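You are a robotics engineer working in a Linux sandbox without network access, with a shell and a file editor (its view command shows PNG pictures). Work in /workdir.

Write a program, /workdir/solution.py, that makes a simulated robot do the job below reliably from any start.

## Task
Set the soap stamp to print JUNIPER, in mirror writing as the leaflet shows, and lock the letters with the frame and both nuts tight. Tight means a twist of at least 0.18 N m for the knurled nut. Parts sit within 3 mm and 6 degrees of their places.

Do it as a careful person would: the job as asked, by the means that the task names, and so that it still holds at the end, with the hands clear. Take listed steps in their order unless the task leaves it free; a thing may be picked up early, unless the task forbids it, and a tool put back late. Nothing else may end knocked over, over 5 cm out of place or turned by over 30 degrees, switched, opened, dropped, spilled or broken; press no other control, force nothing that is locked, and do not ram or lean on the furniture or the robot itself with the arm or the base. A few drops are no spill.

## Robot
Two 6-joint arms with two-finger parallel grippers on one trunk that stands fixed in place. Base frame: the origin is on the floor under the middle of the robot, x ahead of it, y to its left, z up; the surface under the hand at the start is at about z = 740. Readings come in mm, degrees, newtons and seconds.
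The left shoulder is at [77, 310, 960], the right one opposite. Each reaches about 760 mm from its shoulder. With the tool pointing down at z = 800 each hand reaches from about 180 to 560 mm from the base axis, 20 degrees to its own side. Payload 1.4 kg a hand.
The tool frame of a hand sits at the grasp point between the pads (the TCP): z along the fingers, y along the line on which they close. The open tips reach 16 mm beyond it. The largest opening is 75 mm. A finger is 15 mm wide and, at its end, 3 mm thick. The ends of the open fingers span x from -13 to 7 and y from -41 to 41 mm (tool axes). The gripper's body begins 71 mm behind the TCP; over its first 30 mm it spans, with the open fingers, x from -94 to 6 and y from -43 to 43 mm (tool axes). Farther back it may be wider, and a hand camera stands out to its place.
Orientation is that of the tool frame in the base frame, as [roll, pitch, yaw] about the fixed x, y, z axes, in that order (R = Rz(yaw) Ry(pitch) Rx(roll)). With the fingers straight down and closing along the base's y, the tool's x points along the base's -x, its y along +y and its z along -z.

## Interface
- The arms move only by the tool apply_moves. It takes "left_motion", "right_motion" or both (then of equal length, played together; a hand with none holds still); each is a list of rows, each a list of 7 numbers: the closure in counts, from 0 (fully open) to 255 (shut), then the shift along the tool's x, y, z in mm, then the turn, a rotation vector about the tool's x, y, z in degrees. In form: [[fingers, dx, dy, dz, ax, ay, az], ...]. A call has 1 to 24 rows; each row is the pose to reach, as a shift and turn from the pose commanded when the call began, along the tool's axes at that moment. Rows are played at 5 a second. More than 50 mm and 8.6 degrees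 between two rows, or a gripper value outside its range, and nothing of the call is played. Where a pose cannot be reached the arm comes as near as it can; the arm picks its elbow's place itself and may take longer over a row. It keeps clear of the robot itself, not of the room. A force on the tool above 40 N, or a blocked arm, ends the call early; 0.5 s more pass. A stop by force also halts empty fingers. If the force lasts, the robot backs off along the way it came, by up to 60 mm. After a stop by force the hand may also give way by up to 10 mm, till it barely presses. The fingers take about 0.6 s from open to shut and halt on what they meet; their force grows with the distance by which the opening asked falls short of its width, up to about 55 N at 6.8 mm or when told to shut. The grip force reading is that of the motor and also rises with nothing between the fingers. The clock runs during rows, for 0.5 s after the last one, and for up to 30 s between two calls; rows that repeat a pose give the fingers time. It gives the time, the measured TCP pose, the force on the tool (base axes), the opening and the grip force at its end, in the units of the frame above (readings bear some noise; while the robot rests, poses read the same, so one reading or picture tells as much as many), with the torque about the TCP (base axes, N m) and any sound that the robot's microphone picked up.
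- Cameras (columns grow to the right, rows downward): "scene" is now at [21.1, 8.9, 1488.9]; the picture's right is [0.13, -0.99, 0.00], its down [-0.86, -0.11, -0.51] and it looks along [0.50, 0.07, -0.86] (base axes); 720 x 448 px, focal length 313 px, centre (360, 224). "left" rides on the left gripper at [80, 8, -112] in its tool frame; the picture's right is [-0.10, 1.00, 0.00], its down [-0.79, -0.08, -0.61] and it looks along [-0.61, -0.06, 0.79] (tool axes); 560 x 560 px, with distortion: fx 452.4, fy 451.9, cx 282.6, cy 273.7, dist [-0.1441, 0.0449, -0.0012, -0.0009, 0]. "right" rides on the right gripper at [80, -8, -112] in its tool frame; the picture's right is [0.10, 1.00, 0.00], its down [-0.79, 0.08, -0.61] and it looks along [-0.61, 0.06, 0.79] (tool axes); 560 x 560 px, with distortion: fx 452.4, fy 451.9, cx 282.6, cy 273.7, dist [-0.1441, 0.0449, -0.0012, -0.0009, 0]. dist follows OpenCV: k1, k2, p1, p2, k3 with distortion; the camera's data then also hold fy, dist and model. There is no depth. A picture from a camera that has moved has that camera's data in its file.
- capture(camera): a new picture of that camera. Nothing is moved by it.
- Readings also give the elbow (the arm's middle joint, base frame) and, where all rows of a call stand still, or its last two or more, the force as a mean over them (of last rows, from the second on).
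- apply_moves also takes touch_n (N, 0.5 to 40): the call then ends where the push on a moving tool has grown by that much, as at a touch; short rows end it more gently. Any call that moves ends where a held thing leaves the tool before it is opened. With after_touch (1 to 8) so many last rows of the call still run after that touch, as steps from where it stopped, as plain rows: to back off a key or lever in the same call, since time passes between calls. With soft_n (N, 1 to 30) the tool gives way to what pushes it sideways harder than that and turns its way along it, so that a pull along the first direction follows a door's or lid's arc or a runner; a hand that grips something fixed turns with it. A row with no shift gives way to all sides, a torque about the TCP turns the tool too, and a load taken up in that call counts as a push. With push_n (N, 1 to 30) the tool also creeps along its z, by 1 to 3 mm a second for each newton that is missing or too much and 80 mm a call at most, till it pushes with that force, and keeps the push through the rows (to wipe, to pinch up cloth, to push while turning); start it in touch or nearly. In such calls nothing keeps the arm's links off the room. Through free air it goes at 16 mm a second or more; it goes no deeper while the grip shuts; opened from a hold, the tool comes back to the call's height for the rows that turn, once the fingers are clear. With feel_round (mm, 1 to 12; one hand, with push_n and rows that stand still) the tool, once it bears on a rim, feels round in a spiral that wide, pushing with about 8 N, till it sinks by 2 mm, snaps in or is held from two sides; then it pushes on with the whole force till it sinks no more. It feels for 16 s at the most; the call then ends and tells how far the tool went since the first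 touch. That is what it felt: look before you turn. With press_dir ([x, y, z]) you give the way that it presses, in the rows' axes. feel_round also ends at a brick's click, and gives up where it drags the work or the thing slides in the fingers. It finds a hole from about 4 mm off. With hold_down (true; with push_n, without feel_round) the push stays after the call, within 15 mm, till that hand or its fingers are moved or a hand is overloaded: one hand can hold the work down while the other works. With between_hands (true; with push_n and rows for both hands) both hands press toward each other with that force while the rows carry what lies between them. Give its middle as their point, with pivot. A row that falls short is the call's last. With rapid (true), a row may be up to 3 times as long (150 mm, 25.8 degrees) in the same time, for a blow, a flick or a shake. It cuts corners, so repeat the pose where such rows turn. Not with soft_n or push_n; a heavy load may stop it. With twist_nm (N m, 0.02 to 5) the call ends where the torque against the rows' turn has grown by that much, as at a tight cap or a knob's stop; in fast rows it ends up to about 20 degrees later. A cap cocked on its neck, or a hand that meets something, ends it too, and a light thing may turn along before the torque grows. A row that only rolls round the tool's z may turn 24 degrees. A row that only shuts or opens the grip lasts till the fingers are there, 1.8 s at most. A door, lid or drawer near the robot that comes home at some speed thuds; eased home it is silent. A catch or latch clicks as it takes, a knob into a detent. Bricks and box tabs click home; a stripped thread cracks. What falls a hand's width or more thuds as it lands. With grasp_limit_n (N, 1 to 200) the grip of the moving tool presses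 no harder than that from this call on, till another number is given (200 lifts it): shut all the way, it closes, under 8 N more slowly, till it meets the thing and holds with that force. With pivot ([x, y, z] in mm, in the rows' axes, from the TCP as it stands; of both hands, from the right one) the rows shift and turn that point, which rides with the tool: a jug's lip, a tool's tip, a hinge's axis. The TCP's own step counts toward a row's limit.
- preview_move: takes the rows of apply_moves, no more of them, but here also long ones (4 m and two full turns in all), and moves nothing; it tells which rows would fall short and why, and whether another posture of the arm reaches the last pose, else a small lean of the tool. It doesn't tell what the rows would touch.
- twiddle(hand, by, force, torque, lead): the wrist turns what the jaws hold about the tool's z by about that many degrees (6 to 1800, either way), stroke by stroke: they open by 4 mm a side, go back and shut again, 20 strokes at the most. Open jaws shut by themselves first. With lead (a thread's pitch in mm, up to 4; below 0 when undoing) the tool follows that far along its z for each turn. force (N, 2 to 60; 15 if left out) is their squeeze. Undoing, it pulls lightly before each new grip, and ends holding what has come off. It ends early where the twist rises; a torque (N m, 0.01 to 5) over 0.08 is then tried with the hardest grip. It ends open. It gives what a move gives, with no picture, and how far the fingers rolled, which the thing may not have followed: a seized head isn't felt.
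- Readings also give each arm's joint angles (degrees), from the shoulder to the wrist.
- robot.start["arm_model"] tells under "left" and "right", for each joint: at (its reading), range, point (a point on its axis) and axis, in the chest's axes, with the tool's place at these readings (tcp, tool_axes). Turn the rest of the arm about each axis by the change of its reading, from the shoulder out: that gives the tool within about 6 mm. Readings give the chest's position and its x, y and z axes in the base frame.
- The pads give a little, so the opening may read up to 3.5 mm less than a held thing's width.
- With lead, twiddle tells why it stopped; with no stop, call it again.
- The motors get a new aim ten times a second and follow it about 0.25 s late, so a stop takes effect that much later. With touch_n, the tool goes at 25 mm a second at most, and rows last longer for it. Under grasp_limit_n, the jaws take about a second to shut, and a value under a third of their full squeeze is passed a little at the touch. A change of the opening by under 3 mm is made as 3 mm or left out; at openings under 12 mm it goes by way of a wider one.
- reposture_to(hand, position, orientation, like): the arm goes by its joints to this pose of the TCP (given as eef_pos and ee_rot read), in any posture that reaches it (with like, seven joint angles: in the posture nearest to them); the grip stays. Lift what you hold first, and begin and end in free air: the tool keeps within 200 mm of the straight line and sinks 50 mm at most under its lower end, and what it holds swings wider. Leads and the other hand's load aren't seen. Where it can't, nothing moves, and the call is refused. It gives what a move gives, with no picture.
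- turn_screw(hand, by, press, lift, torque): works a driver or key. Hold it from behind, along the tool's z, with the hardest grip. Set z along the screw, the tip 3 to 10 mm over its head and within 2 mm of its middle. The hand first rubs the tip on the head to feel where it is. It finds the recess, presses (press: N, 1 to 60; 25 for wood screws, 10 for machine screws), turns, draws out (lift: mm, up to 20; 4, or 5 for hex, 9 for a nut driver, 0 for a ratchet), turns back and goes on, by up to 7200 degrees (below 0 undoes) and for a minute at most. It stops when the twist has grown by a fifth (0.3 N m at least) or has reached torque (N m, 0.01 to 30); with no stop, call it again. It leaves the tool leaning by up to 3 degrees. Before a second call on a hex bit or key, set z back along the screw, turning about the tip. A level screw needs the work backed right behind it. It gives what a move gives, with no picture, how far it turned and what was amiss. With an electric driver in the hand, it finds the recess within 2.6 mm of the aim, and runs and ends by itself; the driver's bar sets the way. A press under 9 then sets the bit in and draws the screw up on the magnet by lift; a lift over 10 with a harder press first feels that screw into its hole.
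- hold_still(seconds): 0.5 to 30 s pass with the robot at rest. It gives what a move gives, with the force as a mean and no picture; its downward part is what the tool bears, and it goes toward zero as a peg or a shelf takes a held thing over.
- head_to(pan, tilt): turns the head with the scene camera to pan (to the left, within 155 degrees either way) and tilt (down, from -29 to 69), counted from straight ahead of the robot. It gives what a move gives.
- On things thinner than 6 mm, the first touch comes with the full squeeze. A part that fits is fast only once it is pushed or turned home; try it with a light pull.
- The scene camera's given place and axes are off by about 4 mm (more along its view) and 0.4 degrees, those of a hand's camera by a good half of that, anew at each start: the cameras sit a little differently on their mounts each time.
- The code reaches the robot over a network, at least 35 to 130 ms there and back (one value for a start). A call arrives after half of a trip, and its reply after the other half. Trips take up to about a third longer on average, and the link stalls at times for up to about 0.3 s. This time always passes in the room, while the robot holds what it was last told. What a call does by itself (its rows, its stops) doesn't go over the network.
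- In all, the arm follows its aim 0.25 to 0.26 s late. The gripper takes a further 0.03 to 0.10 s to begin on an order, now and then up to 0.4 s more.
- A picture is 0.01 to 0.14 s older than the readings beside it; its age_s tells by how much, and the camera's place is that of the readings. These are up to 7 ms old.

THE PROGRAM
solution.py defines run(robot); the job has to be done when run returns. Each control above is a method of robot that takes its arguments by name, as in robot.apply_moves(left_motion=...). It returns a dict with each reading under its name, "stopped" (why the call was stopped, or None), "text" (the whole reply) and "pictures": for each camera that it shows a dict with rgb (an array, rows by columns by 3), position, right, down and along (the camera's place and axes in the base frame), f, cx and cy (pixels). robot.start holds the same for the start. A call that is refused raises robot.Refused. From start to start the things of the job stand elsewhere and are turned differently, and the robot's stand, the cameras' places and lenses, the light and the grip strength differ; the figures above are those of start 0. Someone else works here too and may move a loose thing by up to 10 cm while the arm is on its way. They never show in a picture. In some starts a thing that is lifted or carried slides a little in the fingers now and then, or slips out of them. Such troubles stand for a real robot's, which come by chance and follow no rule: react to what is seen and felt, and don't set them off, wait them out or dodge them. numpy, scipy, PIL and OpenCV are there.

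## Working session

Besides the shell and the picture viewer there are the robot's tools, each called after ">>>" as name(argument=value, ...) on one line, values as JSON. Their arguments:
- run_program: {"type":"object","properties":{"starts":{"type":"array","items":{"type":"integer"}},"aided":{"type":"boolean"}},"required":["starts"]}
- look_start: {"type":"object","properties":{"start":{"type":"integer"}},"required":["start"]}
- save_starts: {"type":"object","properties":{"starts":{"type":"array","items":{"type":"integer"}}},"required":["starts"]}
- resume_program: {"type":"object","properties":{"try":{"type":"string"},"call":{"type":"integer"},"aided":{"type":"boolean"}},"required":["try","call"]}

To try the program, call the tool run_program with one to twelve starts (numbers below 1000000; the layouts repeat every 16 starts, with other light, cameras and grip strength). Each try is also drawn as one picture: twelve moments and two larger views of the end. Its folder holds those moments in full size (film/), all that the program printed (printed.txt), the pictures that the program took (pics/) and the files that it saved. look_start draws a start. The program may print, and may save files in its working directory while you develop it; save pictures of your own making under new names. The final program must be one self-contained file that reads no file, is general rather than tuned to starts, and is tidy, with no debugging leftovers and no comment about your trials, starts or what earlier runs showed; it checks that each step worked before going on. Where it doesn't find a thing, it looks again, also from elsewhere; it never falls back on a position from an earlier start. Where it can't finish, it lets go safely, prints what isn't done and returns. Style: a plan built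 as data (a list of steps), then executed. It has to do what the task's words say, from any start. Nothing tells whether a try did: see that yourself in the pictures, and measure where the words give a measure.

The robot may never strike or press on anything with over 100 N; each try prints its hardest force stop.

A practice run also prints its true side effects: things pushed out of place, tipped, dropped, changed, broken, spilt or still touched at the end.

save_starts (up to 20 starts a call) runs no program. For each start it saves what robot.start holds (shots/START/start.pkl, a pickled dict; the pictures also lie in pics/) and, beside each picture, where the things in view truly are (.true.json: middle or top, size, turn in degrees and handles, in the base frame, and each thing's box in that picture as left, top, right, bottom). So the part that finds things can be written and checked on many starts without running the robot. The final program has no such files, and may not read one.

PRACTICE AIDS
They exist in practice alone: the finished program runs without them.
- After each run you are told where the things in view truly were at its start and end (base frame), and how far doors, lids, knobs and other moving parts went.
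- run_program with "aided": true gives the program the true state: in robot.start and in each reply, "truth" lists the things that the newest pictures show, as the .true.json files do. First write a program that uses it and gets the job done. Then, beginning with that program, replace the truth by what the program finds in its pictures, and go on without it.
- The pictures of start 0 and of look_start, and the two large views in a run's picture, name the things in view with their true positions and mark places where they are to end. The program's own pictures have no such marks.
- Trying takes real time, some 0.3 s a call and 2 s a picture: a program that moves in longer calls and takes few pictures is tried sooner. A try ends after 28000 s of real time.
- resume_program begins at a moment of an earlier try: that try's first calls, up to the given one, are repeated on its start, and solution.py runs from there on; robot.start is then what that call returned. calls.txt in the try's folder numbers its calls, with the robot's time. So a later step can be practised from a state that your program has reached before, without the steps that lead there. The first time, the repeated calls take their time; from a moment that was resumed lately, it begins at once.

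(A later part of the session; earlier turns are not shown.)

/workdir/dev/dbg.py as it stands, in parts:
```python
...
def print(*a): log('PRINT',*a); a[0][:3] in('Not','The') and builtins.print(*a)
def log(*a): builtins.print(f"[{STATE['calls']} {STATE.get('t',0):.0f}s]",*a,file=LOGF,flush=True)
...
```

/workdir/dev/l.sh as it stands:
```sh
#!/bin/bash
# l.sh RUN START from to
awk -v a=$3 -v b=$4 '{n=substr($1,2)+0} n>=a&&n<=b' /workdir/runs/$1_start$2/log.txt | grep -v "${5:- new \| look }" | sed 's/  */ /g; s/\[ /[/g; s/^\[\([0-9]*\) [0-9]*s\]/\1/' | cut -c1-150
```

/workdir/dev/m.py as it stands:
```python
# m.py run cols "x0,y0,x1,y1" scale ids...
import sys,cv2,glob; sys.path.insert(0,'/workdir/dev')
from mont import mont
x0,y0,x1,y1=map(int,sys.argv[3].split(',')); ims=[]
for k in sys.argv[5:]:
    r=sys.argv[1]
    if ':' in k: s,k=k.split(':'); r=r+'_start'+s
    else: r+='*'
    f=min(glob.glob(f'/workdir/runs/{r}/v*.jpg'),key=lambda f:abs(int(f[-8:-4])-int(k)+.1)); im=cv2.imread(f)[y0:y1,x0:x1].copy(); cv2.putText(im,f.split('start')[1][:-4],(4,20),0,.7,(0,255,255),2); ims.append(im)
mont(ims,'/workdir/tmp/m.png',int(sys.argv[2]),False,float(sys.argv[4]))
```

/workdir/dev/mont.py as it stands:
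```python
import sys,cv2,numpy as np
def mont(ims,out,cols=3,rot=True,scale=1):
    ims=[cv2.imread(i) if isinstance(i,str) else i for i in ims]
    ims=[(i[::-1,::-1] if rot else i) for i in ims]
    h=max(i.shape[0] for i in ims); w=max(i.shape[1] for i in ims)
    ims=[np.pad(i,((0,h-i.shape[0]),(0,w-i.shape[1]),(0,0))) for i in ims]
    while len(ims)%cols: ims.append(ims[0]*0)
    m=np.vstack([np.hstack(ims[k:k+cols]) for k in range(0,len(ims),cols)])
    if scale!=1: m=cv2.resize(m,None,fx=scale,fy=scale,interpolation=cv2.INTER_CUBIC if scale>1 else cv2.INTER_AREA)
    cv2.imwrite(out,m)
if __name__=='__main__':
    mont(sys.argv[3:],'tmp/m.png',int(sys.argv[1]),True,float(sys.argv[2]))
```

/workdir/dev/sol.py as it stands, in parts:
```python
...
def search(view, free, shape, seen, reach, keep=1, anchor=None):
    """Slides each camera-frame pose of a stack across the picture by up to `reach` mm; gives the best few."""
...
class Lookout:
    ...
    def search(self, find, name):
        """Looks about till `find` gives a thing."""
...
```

>>> run_program(starts=[11,6,4,171,163,165], aided=true)

```text
start 11: the program ran to its end; ended at 1401 s after 684 calls; force stops 0; side effects: none; picture: runs/022_start11/film.png
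truly, at the start (base frame, mm): type holder middle [476.0, 212.0, 760.0], turned -89.0 degrees; letter j type block middle [307.0, 342.0, 760.0], turned -33.0 degrees; letter u type block middle [282.0, 132.0, 752.0], turned 179.0 degrees; letter n type block middle [281.0, 298.0, 752.0], turned 60.0 degrees; letter i type block middle [319.0, 26.0, 760.0], turned -90.0 degrees; letter p type block middle [280.0, 206.0, 752.0], turned -67.0 degrees; letter e type block middle [284.0, 245.0, 752.0], turned 176.0 degrees; letter r type block middle [365.0, 314.0, 760.0], turned -167.0 degrees; locking frame middle [386.0, 190.0, 759.0], turned -90.0 degrees; knurled nut middle [426.0, 381.0, 750.0], turned 91.0 degrees; knurled nut middle [383.0, 50.0, 758.0], turned 90.0 degrees; letter a type block middle [319.0, 272.0, 760.0], turned -90.0 degrees; letter l type block middle [319.0, 149.0, 760.0], turned -90.0 degrees; type board middle [355.0, 190.0, 747.0], turned -90.0 degrees; gift tray middle [465.0, -170.0, 754.0], turned -90.0 degrees; face cloth middle [411.0, 540.0, 760.0], its own corners [[498.0, 575.0, 772.0], [422.0, 500.0, 742.0], [486.0, 497.0, 747.0], [295.0, 637.0, 750.0]], 28% lying open
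truly, at the end (base frame, mm): type holder middle [475.0, 212.0, 760.0], turned -90.0 degrees; letter j type block middle [474.0, 175.0, 766.0], turned -90.0 degrees; letter e type block middle [474.0, 235.0, 766.0], turned -90.0 degrees; letter r type block middle [474.0, 248.0, 766.0], turned -90.0 degrees; locking frame middle [474.0, 213.0, 764.0], turned -90.0 degrees; knurled nut middle [474.0, 144.0, 778.0], turned 117.0 degrees; knurled nut middle [475.0, 280.0, 777.0], turned -158.0 degrees; new lavender soap bar middle [273.0, -614.0, 770.0], turned -1.0 degrees; face cloth middle [411.0, 540.0, 760.0], its own corners [[498.0, 575.0, 772.0], [422.0, 500.0, 742.0], [486.0, 497.0, 747.0], [295.0, 637.0, 750.0]], 28% lying open; new lavender soap bar middle [270.0, -671.0, 770.0], turned 1.0 degrees; date sign middle [395.0, -640.0, 770.0], turned -90.0 degrees; letter a type block middle [319.0, 272.0, 760.0], turned -90.0 degrees; sign holder middle [395.0, -640.0, 750.0], turned -90.0 degrees; new lavender soap bar middle [273.0, -728.0, 770.0], turned 0.0 degrees; slatted soap dish middle [562.0, 493.0, 749.0], turned -90.0 degrees; type board middle [355.0, 190.0, 747.0], turned -90.0 degrees
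Not done: screw down and tighten the second nut; tighten the first nut; inspect the stamp

start 6: the program ran to its end; ended at 812 s after 415 calls; force stops 0; side effects: none; picture: runs/022_start6/film.png
truly, at the start (base frame, mm): type holder middle [528.0, 140.0, 760.0], turned -90.0 degrees; letter j type block middle [367.0, 267.0, 760.0], turned -180.0 degrees; letter u type block middle [337.0, 43.0, 752.0], turned 2.0 degrees; letter n type block middle [451.0, 328.0, 760.0], turned 103.0 degrees; letter i type block middle [337.0, 121.0, 752.0], turned 180.0 degrees; letter p type block middle [411.0, 343.0, 756.0], turned 162.0 degrees; letter e type block middle [383.0, -12.0, 760.0], turned 39.0 degrees; letter r type block middle [477.0, 123.0, 752.0], turned 21.0 degrees; locking frame middle [436.0, 140.0, 759.0], turned -90.0 degrees; knurled nut middle [451.0, 275.0, 758.0], turned -31.0 degrees; knurled nut middle [351.0, 180.0, 758.0], turned 55.0 degrees; letter a type block middle [369.0, 222.0, 760.0], turned -90.0 degrees; letter l type block middle [369.0, 99.0, 760.0], turned -90.0 degrees; type board middle [405.0, 140.0, 747.0], turned -90.0 degrees; face cloth middle [461.0, 490.0, 760.0], its own corners [[548.0, 525.0, 772.0], [472.0, 450.0, 742.0], [536.0, 447.0, 747.0], [345.0, 587.0, 750.0]], 28% lying open; gift tray middle [515.0, -220.0, 754.0], turned -90.0 degrees
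truly, at the end (base frame, mm): type holder middle [528.0, 140.0, 760.0], turned -90.0 degrees; letter j type block middle [528.0, 103.0, 766.0], turned -90.0 degrees; letter u type block middle [528.0, 115.0, 766.0], turned -90.0 degrees; letter n type block middle [527.0, 127.0, 766.0], turned 90.0 degrees; letter i type block middle [527.0, 139.0, 766.0], turned 90.0 degrees; letter p type block middle [527.0, 151.0, 766.0], turned -90.0 degrees; letter e type block middle [527.0, 163.0, 766.0], turned -90.0 degrees; letter r type block middle [527.0, 176.0, 766.0], turned -90.0 degrees; locking frame middle [527.0, 140.0, 764.0], turned 91.0 degrees; knurled nut middle [528.0, 72.0, 784.0], turned 68.0 degrees; knurled nut middle [527.0, 208.0, 777.0], turned -160.0 degrees; new lavender soap bar middle [323.0, -664.0, 770.0], turned -1.0 degrees; face cloth middle [461.0, 490.0, 760.0], its own corners [[548.0, 525.0, 772.0], [472.0, 450.0, 742.0], [536.0, 447.0, 747.0], [345.0, 587.0, 750.0]], 28% lying open; new lavender soap bar middle [320.0, -721.0, 770.0], turned 1.0 degrees; date sign middle [445.0, -690.0, 770.0], turned -90.0 degrees; letter a type block middle [369.0, 222.0, 760.0], turned -90.0 degrees
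Not done: screw down and tighten the second nut; tighten the first nut; inspect the stamp

start 4: the program ran to its end; ended at 1110 s after 544 calls; force stops 0; side effects: none; picture: runs/022_start4/film.png
truly, at the start (base frame, mm): type holder middle [530.0, 213.0, 760.0], turned -96.0 degrees; letter j type block middle [334.0, 173.0, 752.0], turned 2.0 degrees; letter u type block middle [388.0, -65.0, 746.0], turned -10.0 degrees; letter n type block middle [383.0, 344.0, 752.0], turned 151.0 degrees; letter i type block middle [489.0, -18.0, 746.0], turned -164.0 degrees; letter p type block middle [373.0, 269.0, 760.0], turned -178.0 degrees; letter e type block middle [454.0, 30.0, 760.0], turned 119.0 degrees; letter r type block middle [422.0, 265.0, 760.0], turned 63.0 degrees; locking frame middle [436.0, 140.0, 759.0], turned -90.0 degrees; knurled nut middle [334.0, 22.0, 750.0], turned 9.0 degrees; knurled nut middle [428.0, -14.0, 758.0], turned 75.0 degrees; letter a type block middle [369.0, 222.0, 760.0], turned -90.0 degrees; letter l type block middle [369.0, 99.0, 760.0], turned -90.0 degrees; type board middle [405.0, 140.0, 747.0], turned -90.0 degrees; new lavender soap bar middle [323.0, -664.0, 770.0], turned -1.0 degrees; new lavender soap bar middle [320.0, -721.0, 770.0], turned 1.0 degrees
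truly, at the end (base frame, mm): type holder middle [529.0, 214.0, 760.0], turned -95.0 degrees; locking frame middle [529.0, 213.0, 764.0], turned 85.0 degrees; knurled nut middle [523.0, 146.0, 783.0], turned 72.0 degrees; knurled nut middle [535.0, 281.0, 777.0], turned -115.0 degrees; new lavender soap bar middle [323.0, -664.0, 770.0], turned -1.0 degrees; face cloth middle [461.0, 490.0, 760.0], its own corners [[548.0, 525.0, 772.0], [472.0, 450.0, 742.0], [536.0, 447.0, 747.0], [344.0, 587.0, 750.0]], 28% lying open; new lavender soap bar middle [320.0, -721.0, 770.0], turned 1.0 degrees; date sign middle [445.0, -690.0, 770.0], turned -90.0 degrees; sign holder middle [445.0, -690.0, 750.0], turned -90.0 degrees; letter a type block middle [369.0, 222.0, 760.0], turned -90.0 degrees; new lavender soap bar middle [323.0, -778.0, 770.0], turned 0.0 degrees; guest soap middle [606.0, 555.0, 752.0], turned -87.0 degrees; slatted soap dish middle [612.0, 443.0, 749.0], turned -90.0 degrees; gift tray middle [515.0, -220.0, 754.0], turned -90.0 degrees; type board middle [405.0, 140.0, 747.0], turned -90.0 degrees
Not done: screw down and tighten the second nut; tighten the first nut; inspect the stamp

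start 171: the program ran to its end; ended at 879 s after 450 calls; force stops 0; side effects: none; picture: runs/022_start171/film.png
truly, at the start (base frame, mm): type holder middle [476.0, 212.0, 760.0], turned -89.0 degrees; letter j type block middle [307.0, 342.0, 760.0], turned -33.0 degrees; letter u type block middle [282.0, 132.0, 752.0], turned 179.0 degrees; letter n type block middle [281.0, 298.0, 752.0], turned 60.0 degrees; letter i type block middle [319.0, 26.0, 760.0], turned -90.0 degrees; letter p type block middle [280.0, 206.0, 752.0], turned -67.0 degrees; letter e type block middle [284.0, 245.0, 752.0], turned 176.0 degrees; letter r type block middle [365.0, 314.0, 760.0], turned -167.0 degrees; locking frame middle [386.0, 190.0, 759.0], turned -90.0 degrees; knurled nut middle [426.0, 381.0, 750.0], turned 91.0 degrees; knurled nut middle [383.0, 50.0, 758.0], turned 90.0 degrees; letter a type block middle [319.0, 272.0, 760.0], turned -90.0 degrees; type board middle [355.0, 190.0, 747.0], turned -90.0 degrees; letter l type block middle [319.0, 149.0, 760.0], turned -90.0 degrees; face cloth middle [411.0, 540.0, 760.0], its own corners [[498.0, 575.0, 772.0], [422.0, 500.0, 742.0], [486.0, 497.0, 747.0], [295.0, 637.0, 750.0]], 28% lying open; gift tray middle [465.0, -170.0, 754.0], turned -90.0 degrees
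truly, at the end (base frame, mm): type holder middle [475.0, 212.0, 760.0], turned -91.0 degrees; letter j type block middle [307.0, 342.0, 760.0], turned -33.0 degrees; letter u type block middle [282.0, 132.0, 752.0], turned 179.0 degrees; letter n type block middle [281.0, 298.0, 752.0], turned 60.0 degrees; letter i type block middle [319.0, 26.0, 760.0], turned -90.0 degrees; letter p type block middle [280.0, 206.0, 752.0], turned -67.0 degrees; letter e type block middle [284.0, 245.0, 752.0], turned 176.0 degrees; letter r type block middle [365.0, 314.0, 760.0], turned -167.0 degrees; locking frame middle [474.0, 212.0, 763.0], turned -91.0 degrees; knurled nut middle [474.0, 144.0, 777.0], turned 71.0 degrees; knurled nut middle [475.0, 280.0, 777.0], turned -104.0 degrees; new lavender soap bar middle [273.0, -614.0, 770.0], turned -1.0 degrees; face cloth middle [411.0, 540.0, 760.0], its own corners [[498.0, 575.0, 772.0], [422.0, 500.0, 742.0], [486.0, 497.0, 747.0], [295.0, 637.0, 750.0]], 28% lying open; new lavender soap bar middle [270.0, -671.0, 770.0], turned 1.0 degrees; date sign middle [395.0, -640.0, 770.0], turned -90.0 degrees; letter a type block middle [319.0, 272.0, 760.0], turned -90.0 degrees
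The stamp is set to JUNIPER and locked.

start 163: the program ran to its end; ended at 328 s after 138 calls; force stops 0; side effects: none; picture: runs/022_start163/film.png
truly, at the start (base frame, mm): type holder middle [574.0, 161.0, 760.0], turned -93.0 degrees; letter j type block middle [447.0, 136.0, 760.0], turned 171.0 degrees; letter u type block middle [423.0, 3.0, 760.0], turned 81.0 degrees; letter n type block middle [468.0, 282.0, 760.0], turned -52.0 degrees; letter i type block middle [399.0, -42.0, 760.0], turned -161.0 degrees; letter p type block middle [381.0, 193.0, 752.0], turned 1.0 degrees; letter e type block middle [482.0, -81.0, 751.0], turned 176.0 degrees; letter r type block middle [425.0, 304.0, 760.0], turned 96.0 degrees; locking frame middle [486.0, 140.0, 759.0], turned -90.0 degrees; knurled nut middle [478.0, 376.0, 750.0], turned 60.0 degrees; knurled nut middle [414.0, 43.0, 758.0], turned 23.0 degrees; new lavender soap bar middle [373.0, -664.0, 770.0], turned -1.0 degrees; face cloth middle [511.0, 490.0, 760.0], its own corners [[598.0, 525.0, 772.0], [522.0, 450.0, 742.0], [586.0, 447.0, 747.0], [395.0, 587.0, 750.0]], 28% lying open; date sign middle [495.0, -690.0, 770.0], turned -90.0 degrees; letter a type block middle [419.0, 222.0, 760.0], turned -90.0 degrees; sign holder middle [495.0, -690.0, 750.0], turned -90.0 degrees
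truly, at the end (base frame, mm): type holder middle [574.0, 161.0, 760.0], turned -93.0 degrees; letter j type block middle [447.0, 136.0, 760.0], turned 171.0 degrees; letter u type block middle [423.0, 3.0, 760.0], turned 81.0 degrees; letter n type block middle [468.0, 282.0, 760.0], turned -52.0 degrees; letter i type block middle [399.0, -42.0, 760.0], turned -161.0 degrees; letter p type block middle [381.0, 193.0, 752.0], turned 1.0 degrees; letter e type block middle [482.0, -81.0, 751.0], turned 176.0 degrees; letter r type block middle [425.0, 304.0, 760.0], turned 96.0 degrees; locking frame middle [574.0, 161.0, 763.0], turned -93.0 degrees; knurled nut middle [478.0, 376.0, 750.0], turned 60.0 degrees; knurled nut middle [578.0, 229.0, 784.0], turned -158.0 degrees; new lavender soap bar middle [373.0, -664.0, 770.0], turned -1.0 degrees; face cloth middle [511.0, 490.0, 760.0], its own corners [[598.0, 525.0, 772.0], [522.0, 450.0, 742.0], [586.0, 447.0, 747.0], [395.0, 587.0, 750.0]], 28% lying open; new lavender soap bar middle [370.0, -721.0, 770.0], turned 1.0 degrees; letter a type block middle [419.0, 222.0, 760.0], turned -90.0 degrees; new lavender soap bar middle [373.0, -778.0, 770.0], turned 0.0 degrees
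Not done: screw down the first nut; screw down and tighten the second nut; tighten the first nut; inspect the stamp

start 165: the program ran to its end; ended at 934 s after 456 calls; force stops 0; side effects: none; picture: runs/022_start165/film.png
truly, at the start (base frame, mm): type holder middle [417.0, 81.0, 760.0], turned 90.0 degrees; letter j type block middle [297.0, -32.0, 760.0], turned 170.0 degrees; letter u type block middle [324.0, -92.0, 760.0], turned 60.0 degrees; letter n type block middle [233.0, 107.0, 752.0], turned 160.0 degrees; letter i type block middle [317.0, -177.0, 746.0], turned 64.0 degrees; letter p type block middle [252.0, 226.0, 760.0], turned 14.0 degrees; letter e type block middle [264.0, -167.0, 746.0], turned -85.0 degrees; letter r type block middle [275.0, 45.0, 760.0], turned 21.0 degrees; locking frame middle [336.0, 40.0, 759.0], turned -90.0 degrees; knurled nut middle [313.0, 191.0, 758.0], turned 148.0 degrees; knurled nut middle [376.0, -164.0, 750.0], turned -151.0 degrees; letter a type block middle [269.0, 122.0, 760.0], turned -90.0 degrees; gift tray middle [415.0, -320.0, 754.0], turned -90.0 degrees; letter l type block middle [269.0, -1.0, 760.0], turned -90.0 degrees; type board middle [305.0, 40.0, 747.0], turned -90.0 degrees; leaflet middle [580.0, 38.0, 873.0], turned -89.0 degrees
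truly, at the end (base frame, mm): type holder middle [417.0, 80.0, 760.0], turned 90.0 degrees; letter j type block middle [297.0, -32.0, 760.0], turned 170.0 degrees; letter u type block middle [324.0, -92.0, 760.0], turned 60.0 degrees; letter n type block middle [233.0, 107.0, 752.0], turned 160.0 degrees; letter i type block middle [317.0, -177.0, 746.0], turned 64.0 degrees; letter p type block middle [252.0, 226.0, 760.0], turned 14.0 degrees; letter e type block middle [264.0, -167.0, 746.0], turned -85.0 degrees; letter r type block middle [275.0, 45.0, 760.0], turned 21.0 degrees; locking frame middle [417.0, 81.0, 763.0], turned -90.0 degrees; knurled nut middle [417.0, 12.0, 777.0], turned -85.0 degrees; knurled nut middle [418.0, 148.0, 777.0], turned 67.0 degrees; face cloth middle [361.0, 390.0, 760.0], its own corners [[448.0, 425.0, 772.0], [372.0, 350.0, 742.0], [436.0, 347.0, 747.0], [245.0, 487.0, 750.0]], 28% lying open; gift tray middle [415.0, -320.0, 754.0], turned -90.0 degrees; guest soap middle [506.0, 455.0, 752.0], turned -87.0 degrees; slatted soap dish middle [512.0, 343.0, 749.0], turned -90.0 degrees; new lavender soap bar middle [223.0, -764.0, 770.0], turned -1.0 degrees
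The stamp is set to JUNIPER and locked.
```

```bash
cd /workdir; for s in 11 6 4 171 163 165; do echo "== $s"; grep -E "SETBACK|CRASH|END|FAILED|lost|FRAMED|SCREWED" runs/022_start$s/log.txt | cut -c1-70 | sed 's/  */ /g' | tr '\n' ';'; echo; done
```

```text
== 11
[349 670s] SETBACK the left arm stopped: stopped in row 2 (left hand):;[474 920s] SETBACK the left arm stopped: stopped in row 17 (left hand);[511 974s] SETBACK the left arm stopped: stopped in row 13 (left hand);[515 978s] SETBACK the nut is not on its stud;[536 1026s] SETBACK there is no clear way;[550 1060s] SETBACK a nut is not in sight;[580 1133s] SETBACK a nut is not in sight;[612 1212s] SETBACK a nut is not in sight;[648 1305s] SETBACK a nut is not in sight;[683 1396s] SETBACK a nut is not in sight;[684 1401s] END cpu 149;
== 6
[384 745s] SETBACK there is no clear way;[384 745s] SETBACK there is no clear way;[393 763s] SETBACK there is no clear way;[393 763s] SETBACK there is no clear way;[401 782s] SETBACK there is no clear way;[401 782s] SETBACK there is no clear way;[409 806s] SETBACK there is no clear way;[409 806s] SETBACK there is no clear way;[412 808s] SETBACK there is no clear way;[412 808s] SETBACK there is no clear way;[415 812s] SETBACK there is no clear way;[415 812s] SETBACK there is no clear way;[415 812s] END cpu 99;
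== 4
[253 511s] SETBACK the holder is not where it was;[282 569s] SETBACK the holder is not where it was;[462 928s] SETBACK the left arm stopped: stopped in row 23 (left hand);[503 1016s] SETBACK the nut is not on its stud;[512 1034s] SETBACK no grasp is within reach;[519 1048s] SETBACK no grasp is within reach;[527 1066s] SETBACK no grasp is within reach;[535 1085s] SETBACK no grasp is within reach;[543 1104s] SETBACK no grasp is within reach;[544 1110s] END cpu 135;
== 171
[61 141s] SETBACK the holder is not where it was;[450 879s] END cpu 77;
== 163
[98 233s] SETBACK there is no clear way;[98 233s] SETBACK there is no clear way;[108 252s] SETBACK there is no clear way;[108 252s] SETBACK there is no clear way;[116 270s] SETBACK there is no clear way;[116 270s] SETBACK there is no clear way;[123 286s] SETBACK there is no clear way;[123 286s] SETBACK there is no clear way;[130 303s] SETBACK there is no clear way;[130 303s] SETBACK there is no clear way;[137 321s] SETBACK there is no clear way;[137 321s] SETBACK there is no clear way;[138 328s] END cpu 65;
== 165
[456 934s] END cpu 76;
```

```bash
cd /workdir; grep -h "stopped in" runs/022_start{11,4}/log.txt | grep -v "PRINT\|SETB" | cut -c1-330; dev/l.sh 022 165 25 460 | cut -c1-125 | awk '!/nut -?1 left/ || NR%3==0'
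```

```text
[349 670s]    apply_moves stopped in row 2 (left hand): the held thing left the tool; the commanded pose is now the measured one {'stopped in row 2 (left hand)': 'the held thing left the tool; the commanded pose is now the measured one'}
[474 920s]    apply_moves stopped in row 17 (left hand): the held thing left the tool; the commanded pose is now the measured one {'stopped in row 17 (left hand)': 'the held thing left the tool; the commanded pose is now the measured one'}
[511 974s]    apply_moves stopped in row 13 (left hand): the held thing left the tool; the commanded pose is now the measured one {'stopped in row 13 (left hand)': 'the held thing left the tool; the commanded pose is now the measured one'}
[462 928s]    apply_moves stopped in row 23 (left hand): the held thing left the tool; the commanded pose is now the measured one {'stopped in row 23 (left hand)': 'the held thing left the tool; the commanded pose is now the measured one'}
25 pick frame [345.8 43.1 757.8] tilt 1 left blind 0.0 [-20. -0. 6.] 36 lean 1 direct
32 picked 35.2
34 in hand 0.74 [3.9 1.9 62.7 -0.7 0.1 -179.8] slip [0.5 1. -0.6] true: d[9.1 3.8 -0.3] z807 yaw-90.0 tilt0
35 [1.2 1.9 47.8 0.2 0.4 -179.9]
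36 in hand 0.76 [1.3 2.2 47.6 -0.3 -1.2 180. ] slip [0. -0. 0.1] true: d[8.9 4.2 -0.4] z792 yaw-90.0 tilt1
37 [1. 2.1 40.7 0.3 0.5 -179.9]
38 in hand 0.75 [0.8 2.1 41. 0.1 -0.4 -180. ] slip [0. 0. -0.1] true: d[8.9 3.7 -1. ] z786 yaw-90.0 tilt1
41 in hand 0.76 [1.4 0.6 63.8 -0.1 -0.4 179.9] slip [0. -0. -0.] true: d[9.5 4.3 -0.2] z808 yaw-90.0 tilt1
43 in hand 0.69 [0.4 0.6 48.9 0.1 0.6 -179.9] slip [0. -0. 0.] true: d[9.4 3.3 -0.1] z793 yaw-90.0 tilt1
44 [-0.3 -0.7 38.3 -0.2 0.2 180. ]
45 in hand 0.78 [-0.4 -1. 38.3 -0.3 1. 180. ] slip [-0. 0. 0.1] true: d[9. 3.4 -0.7] z783 yaw-90.0 tilt1
46 [0.2 0.1 29.6 0.3 -0.2 -180. ]
47 in hand 0.77 [-0.1 0.2 29.6 0.8 -0.3 -180. ] slip [-0.2 0. 0.3] true: d[8.9 3.7 -0.4] z774 yaw-90.0 tilt1
48 [1.1 -0.6 18.7 -0. -0.3 -179.9]
49 in hand 0.77 [0.9 -0.5 18.5 -0.3 -0.4 -179.9] slip [-0. 0.4 -0.2] true: d[8.5 2.8 -0.5] z763 yaw-90.0 tilt0
50 [1. -0.6 18.4 0.3 0.4 179.8]
52 pick nut [320.8 193.7 759.7] tilt 0 left blind 0.0 [-0. 0. 12.] 25.4 lean 0 direct
59 picked 24.0
61 in hand 0.74 [-67.8 3.5 63.4 2.1 1.9 0. ] slip [0.1 0.6 2.6] true: d[9.6 3.3 0.4] z815 yaw-121.0 tilt1
63 in hand 0.75 [-70.2 -0.8 49. -0. 0.4 0.1] slip [-0.1 0.1 -0. ] true: d[9.4 3.7 1. ] z800 yaw-121.0 tilt2
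64 [-69.4 -0.7 39.3 -0. 0.3 -0.1]
65 apply_moves None {'the left tool went since the first touch': [-0.8, -0.4, 0.2]}
65 [-69.3 -0.3 38.7 -3. 2.3 -0.8]
66 in hand 0.68 [-70.3 -1.1 39. -3.4 2.3 -0.8] slip [-0. 0. -0.2] true: d[10. 4. -0.] z791 yaw-122.0 tilt5
70 in hand 0.71 [-67. 1.8 64.6 0.1 -0.3 14.9] slip [0. -0. -0.] true: d[9.8 3.6 0.6] z816 yaw-106.0 tilt2
72 in hand 0.69 [-67.4 -0.4 49.2 0.1 -0.1 15.3] slip [0. -0.1 -0.1] true: d[9. 3.3 1.2] z800 yaw-105.0 tilt2
73 [-68.7 -0.4 39.6 0. 0.3 14.8]
74 apply_moves None {'the left tool went since the first touch': [-0.8, -0.5, -0.2]}
74 [-70.6 2.4 32.4 0.1 1.9 10.4]
75 in hand 0.73 [-69.4 0.7 33.4 0. 2. 10.6] slip [-0.7 -0.6 0.1] true: d[8.8 2.8 1.4] z784 yaw-103.0 tilt1
77 [-69.5 0.7 33.5 0.2 2.2 10.6]
78 [-69.8 0. 34. 0.1 2.2 10.6]
80 nut -1 left 5.9 true: d[9.5 3.7 1.6] z784 yaw-103.0 tilt0
98 nut -1 left 4.6 true: d[9.5 3.7 1.3] z783 yaw-98.0 tilt0
119 nut -1 left 3.1 true: d[9.5 3.6 1.8] z781 yaw82.0 tilt0
140 nut -1 left 1.7 true: d[9.5 3.6 1.4] z780 yaw-97.0 tilt0
161 nut -1 left 0.1 true: d[8.5 3.6 1.8] z778 yaw83.0 tilt0
163 twist -0.30 [0.08, 0.15, 0.03] turned -0.6
164 twist -0.45 [0.13, 0.35, 0.06] turned -1.5
165 twist -0.60 [0.26, 0.31, 0.1] turned -2.6
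166 twist -0.75 [0.05, 0.3, 0.06] turned -3.1
167 twist -0.90 [0.05, 0.32, 0.07] turned -4.3
168 twist -1.05 [0.35, 0.3, 0.11] turned -5.1
179 twist -0.30 [0.22, 0.27, 0.03] turned -0.7
180 twist -0.45 [0.08, 0.28, 0.04] turned -1.5
181 twist -0.60 [0.06, 0.28, 0.07] turned -2.5
182 twist -0.75 [0.33, 0.33, 0.03] turned -3.2
183 twist -0.90 [0.19, 0.32, 0.1] turned -4.1
184 twist -1.05 [0.16, 0.28, 0.07] turned -4.9
195 twist -0.30 [0.19, 0.23, 0.03] turned -1.0
196 twist -0.45 [0.2, 0.31, 0.02] turned -1.8
197 twist -0.60 [-0.06, 0.28, 0.09] turned -2.3
198 twist -0.75 [0.06, 0.4, 0.02] turned -3.3
199 twist -0.90 [0.02, 0.31, 0.06] turned -4.2
200 twist -1.05 [0.0, 0.3, 0.08] turned -5.0
209 nut -1 left -1.5 true: d[9.6 3.5 1.2] z777 yaw-69.0 tilt0
211 twist -0.30 [0.14, 0.24, 0.1] turned -0.3
212 twist -0.45 [0.09, 0.15, 0.21] turned -0.5
213 twist -0.60 [0.13, 0.31, 0.21] turned -1.1
214 twist -0.75 [0.12, 0.35, 0.21] turned -1.8
215 twist -0.90 [0.16, 0.36, 0.28] turned -2.3
218 pick nut [386.6 -161.9 751.8] tilt 0 left blind 0.2 [0. 0. 15.] 25.4 lean 22 direct
225 picked 24.8
227 in hand 0.58 [70. -2.8 68.2 1.1 -0.4 -89.8] slip [-0.1 -0.1 1.4] true: d[8.2 3.4 2.2] z818 yaw-150.0 tilt1
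228 [68.1 -1.8 47.8 0.1 -0. -89.8]
229 in hand 0.58 [67.7 -0.9 47.7 0.4 -0.1 -89.9] slip [0.1 -0.1 0.3] true: d[8.4 5.2 2.7] z797 yaw-151.0 tilt2
230 [67.9 -1. 41.4 0.1 0.6 -90. ]
231 apply_moves None {'the left tool went since the first touch': [-0.5, -0.3, 0.1]}
231 [67.5 -1.9 40.8 -6.4 -1.7 -90.7]
232 in hand 0.57 [67.3 -3.4 41.6 -6.5 -1.9 -90.7] slip [-0.1 0. 0.1] true: d[8.7 5.5 1.5] z792 yaw-151.0 tilt8
237 in hand 0.53 [67.6 1.2 63.9 0.2 -0.2 45. ] slip [-0.1 0.2 -0.1] true: d[8.2 5.1 1.9] z814 yaw-16.0 tilt1
239 in hand 0.60 [67.8 -0.6 48.9 -2.1 -2.4 45. ] slip [-0. 0.5 -3.1] true: d[8.8 5.8 1.9] z799 yaw-16.0 tilt1
240 [68.2 -1.2 40.8 -0.4 -0.5 45.1]
241 apply_moves None {'the left tool went since the first touch': [-0.3, -0.5, 0.2]}
241 [68. -1.5 40.2 -2.9 2.4 44.6]
242 in hand 0.57 [67.9 -1.6 40.3 -2.9 2.5 44.7] slip [0.1 -0.1 0.1] true: d[7.3 6.7 1.2] z791 yaw-16.0 tilt4
246 in hand 0.52 [67.5 -0.3 65. 0.1 -0.1 -0.3] slip [-0.4 0.5 0. ] true: d[8.7 4. 1. ] z816 yaw-61.0 tilt2
248 in hand 0.42 [66.6 -0.9 47.9 0.3 0.3 0. ] slip [-0. 0.1 0.4] true: d[9.3 4.2 0.9] z799 yaw-61.0 tilt2
249 [67.5 -1.8 40.3 -0.3 -0.1 0.1]
250 apply_moves None {'the left tool went since the first touch': [-0.3, 0.4, 0.1]}
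250 [67.9 -3.2 39.5 -5.8 2.3 -0.1]
251 in hand 0.51 [67.8 -3.2 39.6 -5.7 2.3 -0.1] slip [-0. -0. 0.1] true: d[8.4 4.8 0.5] z791 yaw-61.0 tilt6
255 in hand 0.58 [68.5 1.4 63.3 -0.4 -0.7 29.8] slip [-0. -0.1 -0.7] true: d[8.9 4.8 1.3] z814 yaw-31.0 tilt2
256 [67.8 -1.7 47.8 -0.1 0.1 30.2]
257 in hand 0.52 [67.5 -1.9 47.6 -0. 0.3 30.2] slip [-0.1 0.2 0.3] true: d[9.3 4.1 1.6] z798 yaw-30.0 tilt2
258 [67.4 -1.8 40.2 -0.2 0.1 29.9]
259 apply_moves None {'the left tool went since the first touch': [-0.2, 0.0, 0.1]}
259 [69.2 -3.5 39.5 -4.2 1.7 29.3]
260 in hand 0.53 [69. -3.8 40. -4.3 1.7 29.3] slip [-0.1 0.1 -0. ] true: d[9.3 6.7 1. ] z791 yaw-32.0 tilt4
264 in hand 0.64 [69.3 0.3 63.5 0.2 0. 45. ] slip [0.2 -0.1 -0. ] true: d[8.1 4.9 1.5] z814 yaw-16.0 tilt2
265 [68.2 0.5 46.5 -0.1 -0.3 45.3]
266 in hand 0.59 [68. 0.9 46.2 0.1 -0.3 45.3] slip [0.1 -0.1 0. ] true: d[7.6 4.5 1.2] z797 yaw-15.0 tilt2
267 [67.6 0.1 40.2 -0.1 0.1 45.1]
268 apply_moves None {'the left tool went since the first touch': [-0.4, -0.5, 0.2]}
268 [67.4 -0.3 39.2 -2.8 3.1 44.6]
269 in hand 0.55 [67.2 -0.4 39.2 -2.9 3.2 44.6] slip [0.1 -0.1 -0. ] true: d[7.1 5.1 0.1] z791 yaw-16.0 tilt5
273 in hand 0.58 [94. 99.9 45.2 -0.5 0.1 29.4] slip [-0.1 0.1 -0.2] true: d[8.2 4.6 1.2] z796 yaw-31.0 tilt2
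277 set down [324.5 175.6 759.6] tilt 0 True true: d[7.5 2.6 1.6] z758 yaw-31.0 tilt0
277 pick nut [324.5 175.6 759.6] tilt 0 left blind 0.0 [0. 0. 12.] 25.4 lean 0 direct
284 picked 24.8
286 in hand 0.72 [67.6 -1.1 64. -1.2 1.6 104.8] slip [-1.1 0.7 -1.9] true: d[8.2 4.1 1. ] z815 yaw44.0 tilt1
287 [68.7 -0.7 47.7 -0.2 -0.1 105.2]
288 in hand 0.69 [68.5 -1.2 47.4 -0.5 0.4 105.2] slip [-0.3 0.5 -0.5] true: d[8.5 4. 0.4] z799 yaw44.0 tilt2
289 [68.3 -1.2 39.2 -0.1 0.4 104.9]
290 apply_moves None {'the left tool went since the first touch': [-0.3, 0.1, -0.1]}
290 [68.9 0.1 31.5 -0.8 2.3 105.2]
291 in hand 0.79 [68.3 0.1 32. 1.8 -1.1 105.1] slip [0.1 -0.1 3.9] true: d[8.6 3.9 -0. ] z784 yaw44.0 tilt0
293 [68.4 -0.4 32.4 1.7 -1.1 105.4]
294 [68.2 -0.7 32.8 1.7 -1.1 105.4]
296 nut 1 left 4.6 true: d[8.4 3.5 0.3] z784 yaw44.0 tilt0
314 nut 1 left 4.8 true: d[8.4 3.5 1.5] z783 yaw52.0 tilt0
335 nut 1 left 3.2 true: d[8.4 3.5 1.9] z781 yaw-127.0 tilt0
356 nut 1 left 1.8 true: d[8.5 3.4 1.5] z780 yaw53.0 tilt0
377 nut 1 left 0.2 true: d[7.6 3.4 1.9] z778 yaw-127.0 tilt0
379 twist -0.30 [0.13, 0.28, 0.05] turned -0.8
380 twist -0.45 [0.04, 0.27, 0.04] turned -1.5
381 twist -0.60 [0.17, 0.29, 0.07] turned -2.5
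382 twist -0.75 [0.09, 0.29, 0.07] turned -3.0
383 twist -0.90 [0.08, 0.27, 0.13] turned -4.2
384 twist -1.05 [0.1, 0.3, 0.05] turned -5.1
385 twist -1.20 [0.15, 0.25, 0.08] turned -6.2
396 twist -0.30 [0.02, 0.18, 0.06] turned -0.7
397 twist -0.45 [0.07, 0.27, 0.07] turned -1.4
398 twist -0.60 [0.03, 0.36, 0.05] turned -2.2
399 twist -0.75 [0.02, 0.33, 0.04] turned -3.3
400 twist -0.90 [0.1, 0.32, 0.07] turned -4.0
401 twist -1.05 [0.14, 0.31, 0.05] turned -5.2
410 nut 1 left -0.3 true: d[7.6 3.3 2.4] z777 yaw-127.0 tilt0
412 twist -0.30 [0.1, 0.26, 0.06] turned -0.9
413 twist -0.45 [0.1, 0.3, 0.03] turned -1.5
414 twist -0.60 [0.04, 0.33, 0.08] turned -2.3
415 twist -0.75 [0.05, 0.3, 0.08] turned -3.3
416 twist -0.90 [0.07, 0.28, 0.04] turned -4.0
417 twist -1.05 [0.08, 0.32, 0.07] turned -4.9
428 twist -0.30 [-0.01, 0.08, 0.11] turned -0.2
429 twist -0.45 [0.06, 0.26, 0.15] turned -0.6
430 twist -0.60 [0.08, 0.35, 0.23] turned -1.0
431 twist -0.75 [0.12, 0.35, 0.27] turned -1.9
432 twist -0.90 [0.08, 0.36, 0.28] turned -2.6
433 twist -1.05 [0.06, 0.33, 0.3] turned -3.1
434 twist -1.20 [0.17, 0.37, 0.45] turned -3.9
440 nut -1 left -1.2 true: d[9.5 2.2 1.5] z777 yaw-75.0 tilt0
443 twist -0.30 [-0.02, 0.02, 0.13] turned -0.2
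444 twist -0.45 [0.1, 0.2, 0.24] turned -0.4
445 twist -0.60 [0.17, 0.28, 0.26] turned -1.0
446 twist -0.75 [0.2, 0.37, 0.25] turned -1.8
447 twist -0.90 [0.18, 0.3, 0.34] turned -2.2
448 twist -1.05 [0.11, 0.29, 0.39] turned -2.8
449 twist -1.20 [0.21, 0.36, 0.43] turned -3.7
455 nut 1 left -0.9 true: d[7.7 3.2 1.8] z777 yaw67.0 tilt0
456 PRINT The stamp is set to JUNIPER and locked.
456 END cpu 76
```

```bash
cd /workdir; dev/l.sh 022 163 50 100 | cut -c1-125|tail -22; echo; dev/l.sh 022 6 372 386 | cut -c1-125;  echo; dev/l.sh 022 11 462 540 "XX"| cut -c1-125;  echo; dev/l.sh 022 4 488 512 XX| cut -c1-125
```

```text
74 apply_moves None {'the left tool went since the first touch': [-0.3, 0.2, -0.1]}
74 [-72.9 0.2 36.4 3.8 6.2 -89. ]
75 in hand 0.79 [-73.5 0.9 37.2 3.9 6.2 -89. ] slip [-0. 0. -0.1] true: d[-2.2 1.8 -1.9] z791 yaw-159.0 tilt6
79 in hand 0.85 [-66.4 0.9 65.1 0.2 0.1 -90.1] slip [-0.1 0.1 -0.1] true: d[-2.3 -1.1 0.1] z817 yaw-160.0 tilt2
80 [-68.7 -0.2 47.5 0.2 0.1 -89.9]
81 in hand 0.76 [-68.8 -0.3 47.1 0.1 0.2 -90. ] slip [0.1 -0.1 0.1] true: d[-2.3 -1.6 0.1] z799 yaw-160.0 tilt2
82 [-68.7 0.6 39.9 0.1 0.2 -90. ]
83 apply_moves None {'the left tool went since the first touch': [-0.4, 0.0, 0.2]}
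83 [-71.8 2.6 36.6 3.7 6.6 -90.3]
84 in hand 0.74 [-72.3 3.5 37.6 3.7 6.8 -90.3] slip [0. -0.1 0.1] true: d[-1.8 1.4 -1.4] z791 yaw-160.0 tilt6
88 in hand 0.82 [-67.2 0.3 64.6 0.1 -0.2 -90.2] slip [-0.1 0.2 -0.3] true: d[-1.8 -1.2 0.6] z816 yaw-160.0 tilt2
90 in hand 0.79 [-69.3 1.1 50.1 0.2 0.2 -89.9] slip [0. 0. 0.1] true: d[-2. -1.2 0.1] z802 yaw-160.0 tilt2
91 [-67.5 -0.1 40.6 0.3 0.3 -89.9]
92 apply_moves None {'the left tool went since the first touch': [-1.4, -0.1, 0.2]}
92 [-68.7 -1.1 30.3 0.5 3.4 -90.8]
93 in hand 0.78 [-68. -1.1 30.9 0.5 3.4 -90.8] slip [-0. -0.2 -0.1] true: d[-2.7 -1.7 -1.1] z784 yaw-158.0 tilt1
95 [-69. -0.2 32.7 0.5 3.8 -90.9]
96 [-69.1 -0.3 32.1 0.5 3.8 -90.9]
98 nut -1 left 5.9 true: d[-2.1 -1.4 1.6] z784 yaw-158.0 tilt0
98 SETBACK there is no clear way
98 SETBACK there is no clear way
98 PRINT screw down the first nut: there is no clear way

372 picked 23.1
374 in hand 0.80 [66.4 -1. 64.6 2.7 -0.4 -165. ] slip [-0.3 0.7 2. ] true: d[4.7 -1. 0.6] z816 yaw68.0 tilt1
376 in hand 0.67 [69.2 1.5 51.2 0.7 0.3 -165.1] slip [-0. -0.1 -0.2] true: d[5.1 -1.2 0.2] z803 yaw68.0 tilt2
377 [69.1 0.5 43.5 0.4 0.4 -165.2]
378 apply_moves None {'the left tool went since the first touch': [0.2, -0.2, -2.0]}
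378 [68.7 -0.1 29.4 -0.1 -0.6 -164.5]
379 in hand 0.69 [68.3 -0.2 31.4 2.8 -1. -164.4] slip [-0.3 -1.7 2.1] true: d[4.5 -0.9 -0.6] z784 yaw68.0 tilt0
381 [68.7 -0.4 32.2 2.9 -1.1 -164.4]
382 [68.7 -0.5 31.1 3. -1. -164.4]
384 nut 1 left 5.5 true: d[4.7 -1.1 1.2] z784 yaw68.0 tilt0
384 SETBACK there is no clear way
384 SETBACK there is no clear way
384 PRINT screw down and tighten the second nut: there is no clear way

463 twist -0.30 [0.15, 0.42, 0.15] turned -0.4
464 twist -0.45 [0.1, 0.41, 0.13] turned -0.6
465 twist -0.60 [0.05, 0.39, 0.2] turned -1.1
466 twist -0.75 [0.11, 0.35, 0.23] turned -2.0
467 twist -0.90 [-0.02, 0.35, 0.19] turned -3.0
468 twist -1.05 [0.21, 0.43, 0.21] turned -3.8
469 twist -1.20 [0.11, 0.38, 0.18] turned -4.8
470 twist -1.35 [0.11, 0.41, 0.22] turned -5.8
474 apply_moves stopped in row 17 (left hand): the held thing left the tool; the commanded pose is now the measured one {'sto
474 SETBACK the left arm stopped: stopped in row 17 (left hand): the held thing left the tool; the commanded pose is now the 
478 nut 1 left 0.5 true: d[2.3 2.4 2.2] z778 yaw175.0 tilt0
480 twist -0.30 [0.1, 0.35, 0.18] turned -0.4
481 twist -0.45 [0.02, 0.36, 0.09] turned -0.6
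482 twist -0.60 [0.1, 0.43, 0.21] turned -1.3
483 twist -0.75 [0.09, 0.36, 0.22] turned -2.0
484 twist -0.90 [0.1, 0.36, 0.24] turned -2.8
485 twist -1.05 [0.17, 0.44, 0.22] turned -3.7
486 twist -1.20 [-0.03, 0.4, 0.24] turned -4.5
487 twist -1.35 [0.06, 0.41, 0.27] turned -5.6
488 twist -1.50 [0.09, 0.3, 0.23] turned -6.4
497 nut 1 left 0.6 true: d[3.3 3.4 2.3] z778 yaw138.0 tilt0
499 twist -0.30 [0.01, 0.21, 0.16] turned -0.5
500 twist -0.45 [0.0, 0.17, 0.18] turned -0.7
501 twist -0.60 [0.02, 0.38, 0.18] turned -1.4
502 twist -0.75 [0.03, 0.39, 0.23] turned -1.8
503 twist -0.90 [0.03, 0.39, 0.26] turned -2.5
504 twist -1.05 [0.02, 0.43, 0.25] turned -3.5
505 twist -1.20 [0.15, 0.46, 0.35] turned -4.3
506 twist -1.35 [-0.05, 0.37, 0.24] turned -5.5
507 twist -1.50 [0.16, 0.39, 0.17] turned -6.3
511 apply_moves stopped in row 13 (left hand): the held thing left the tool; the commanded pose is now the measured one {'sto
511 SETBACK the left arm stopped: stopped in row 13 (left hand): the held thing left the tool; the commanded pose is now the 
515 look 515 left [(0.89, 0.18), (0.3, 0.32)] [356.6 192.8 -89.9 478.3 215.3 -89.2]
515 SETBACK the nut is not on its stud
515 PRINT screw down and tighten the second nut: the nut is not on its stud
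531 look 531 left [(0.94, 0.33), (0.52, 0.47)] [354.9 193.5 -90. 474.9 215.4 -90.2]
536 SETBACK there is no clear way

488 [68.8 -0.4 32. 0.6 -2.1 -31.3]
490 nut 1 left 5.2 true: d[8.9 -2.1 0.9] z784 yaw-114.0 tilt0
495 nut 1 left 5.0 true: d[8.9 -2.1 0.7] z784 yaw-114.0 tilt0
503 look 503 left [(0.04, 0.19), (0.34, 0.39)] [412.8 138.2 -89.9 538.3 211.6 -95.4]
503 SETBACK the nut is not on its stud
503 PRINT screw down and tighten the second nut: the nut is not on its stud
512 SETBACK no grasp is within reach
512 PRINT screw down and tighten the second nut: no grasp is within reach
```

```bash
cd /workdir; python3 dev/m.py 022 3 0,0,1200,1000 .42 11:497 11:515 4:503 4:253 4:282 171:61
```

```text
(no output)
```

View /workdir/tmp/m.png

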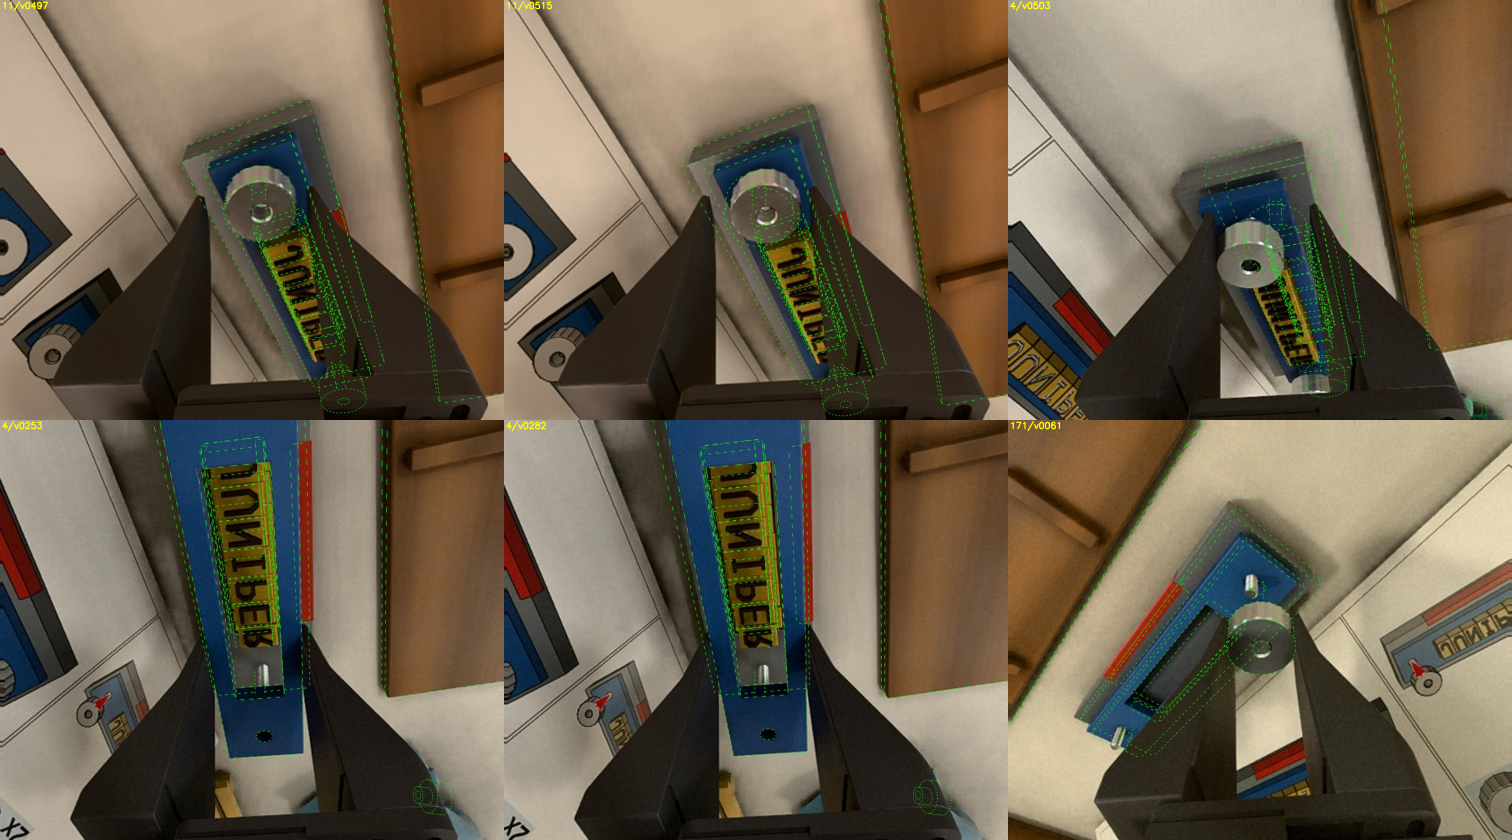

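```bash
cd /workdir; cat > dev/nl.py <<'E'
import sys,re
out=[];tw=[]
def flush():
    global tw
    if tw: out.append('T['+' '.join(t[0] for t in tw)+' /%.0f]'%sum(t[1] for t in tw)); tw=[]
for l in open(f'/workdir/runs/{sys.argv[1]}_start{sys.argv[2]}/log.txt'):
    m=re.search(r'twist .*, (\S+)\] turned (\S+)',l)
    if m: tw.append((m[1].replace('0.','.'),-float(m[2]))); continue
    flush()
    m=re.search(r'\[(\d+).*nut (-?1) left (\S+)(.*z(\d+) yaw(\S+)\.0)?',l)
    if m: out.append(f"{'ab'[m[2]=='1']}{m[3]}({(m[5] or '')[1:]},{m[6]})")
    elif 'SETBACK' in l: out.append('SB')
    elif 'SCREWED' in l: out.append('SCREWED\n')
flush(); print(' '.join(out))
E
for s in 11 6 4 171; do echo == $s; python3 dev/nl.py 022 $s; done
```

```text
== 11
a6.1(84,54) a6.1(84,54) a5.5(83,-113) a4.9(83,68) a4.4(82,-112) a3.8(82,68) a3.3(81,-112) a2.8(81,68) a2.3(80,-112) a1.8(80,68) a1.4(79,-112) a0.7(79,68) a0.2(78,-112) T[.05 .04 .06 .04 .11 .1 .09 /22] a0.0(78,68) T[.11 -.02 .03 .09 .07 .08 /17] a-0.4(77,-111) T[.05 .08 .09 .12 .07 .14 .11 /20] SB a-0.2(77,-155) T[.19 .23 .27 /2] b5.7(84,-11) b5.8(84,-11) b5.4(83,172) b4.9(83,8) b4.5(82,-172) b4.1(82,8) b3.5(81,-172) b3.0(81,8) b2.4(80,-172) b2.1(80,8) b1.6(79,-171) b1.0(79,12) b0.5(78,-157) T[.15 .13 .2 .23 .19 .21 .18 .22 /22] SB b0.5(78,175) T[.18 .09 .21 .22 .24 .22 .24 .27 .23 /27] b0.6(78,138) T[.16 .18 .18 .23 .26 .25 .35 .24 .17 /26] SB SB SB SB SB SB SB SB
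== 6
a5.6(84,56) a5.4(84,56) a5.3(83,-120) a4.9(83,60) a4.5(82,-119) a3.8(82,60) a3.2(81,-120) a3.0(81,61) a2.3(80,-120) a2.0(80,60) a1.5(79,-120) a0.8(79,60) a0.5(78,-120) T[.05 .04 .09 .07 .04 .05 /17] a-0.1(78,61) T[.12 .08 .06 .08 .04 .1 /17] a-0.3(77,-119) T[.13 .06 .14 .12 .09 .13 .2 /20] a-0.6(77,-154) T[.13 .16 .14 .16 .34 /7] b5.5(84,68) SB SB SB SB SB SB SB SB SB SB SB SB
== 4
SB SB a2.9(84,92) a6.3(84,92) a5.4(83,-86) a5.2(83,95) a4.4(82,-83) a3.9(82,100) a3.6(81,-67) a3.0(81,113) a2.8(80,-67) a2.2(80,113) a1.5(79,-67) a1.4(79,113) a0.9(78,-67) a0.3(78,113) T[.06 .05 .08 .07 .04 .09 /19] a-0.0(77,-67) T[.13 .06 .11 .12 .14 .07 .11 /23] SB a-0.3(77,-114) T[.12 .25 /1] b5.2(84,-114) b5.0(84,-114) SB SB SB SB SB SB
== 171
SB a6.1(84,-125) a6.0(84,-125) a5.3(83,68) a4.7(83,-112) a4.2(82,68) a3.8(82,-111) a3.3(81,68) a2.7(81,-112) a2.2(80,68) a1.8(80,-112) a1.2(79,69) a0.6(79,-112) T[.02 .08 .06 .07 .09 .08 /17] a0.4(78,68) T[.05 .09 .05 .09 .08 .07 /17] a-0.0(78,-112) T[.07 .11 -.01 .07 .06 .07 /17] a-0.5(77,69) T[.08 .08 .08 .06 .05 .05 /18] a-0.8(77,-88) T[.11 .2 .23 .26 /4] b5.5(84,53) b4.8(84,53) b4.9(83,-127) b4.6(83,54) b4.2(82,-126) b3.7(82,53) b2.9(81,-126) b2.7(81,53) b2.1(80,-126) b1.5(80,53) b1.2(79,-127) b0.5(79,53) T[.05 .04 .09 .09 .1 .08 /17] b0.2(78,-127) T[.07 .05 .04 .08 .04 .1 /17] b-0.5(78,53) T[.05 .08 .07 .06 .05 .05 /18] b-1.0(77,-126) T[.06 .03 .08 .1 .08 .07 /17] b-1.3(77,93) T[.12 .16 .19 .17 .22 .25 .35 .38 .44 /26] a-1.6(77,-92) T[.12 .32 .24 .23 .3 .36 .43 /12] a0.3(77,-104) b-2.8(77,71)
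```

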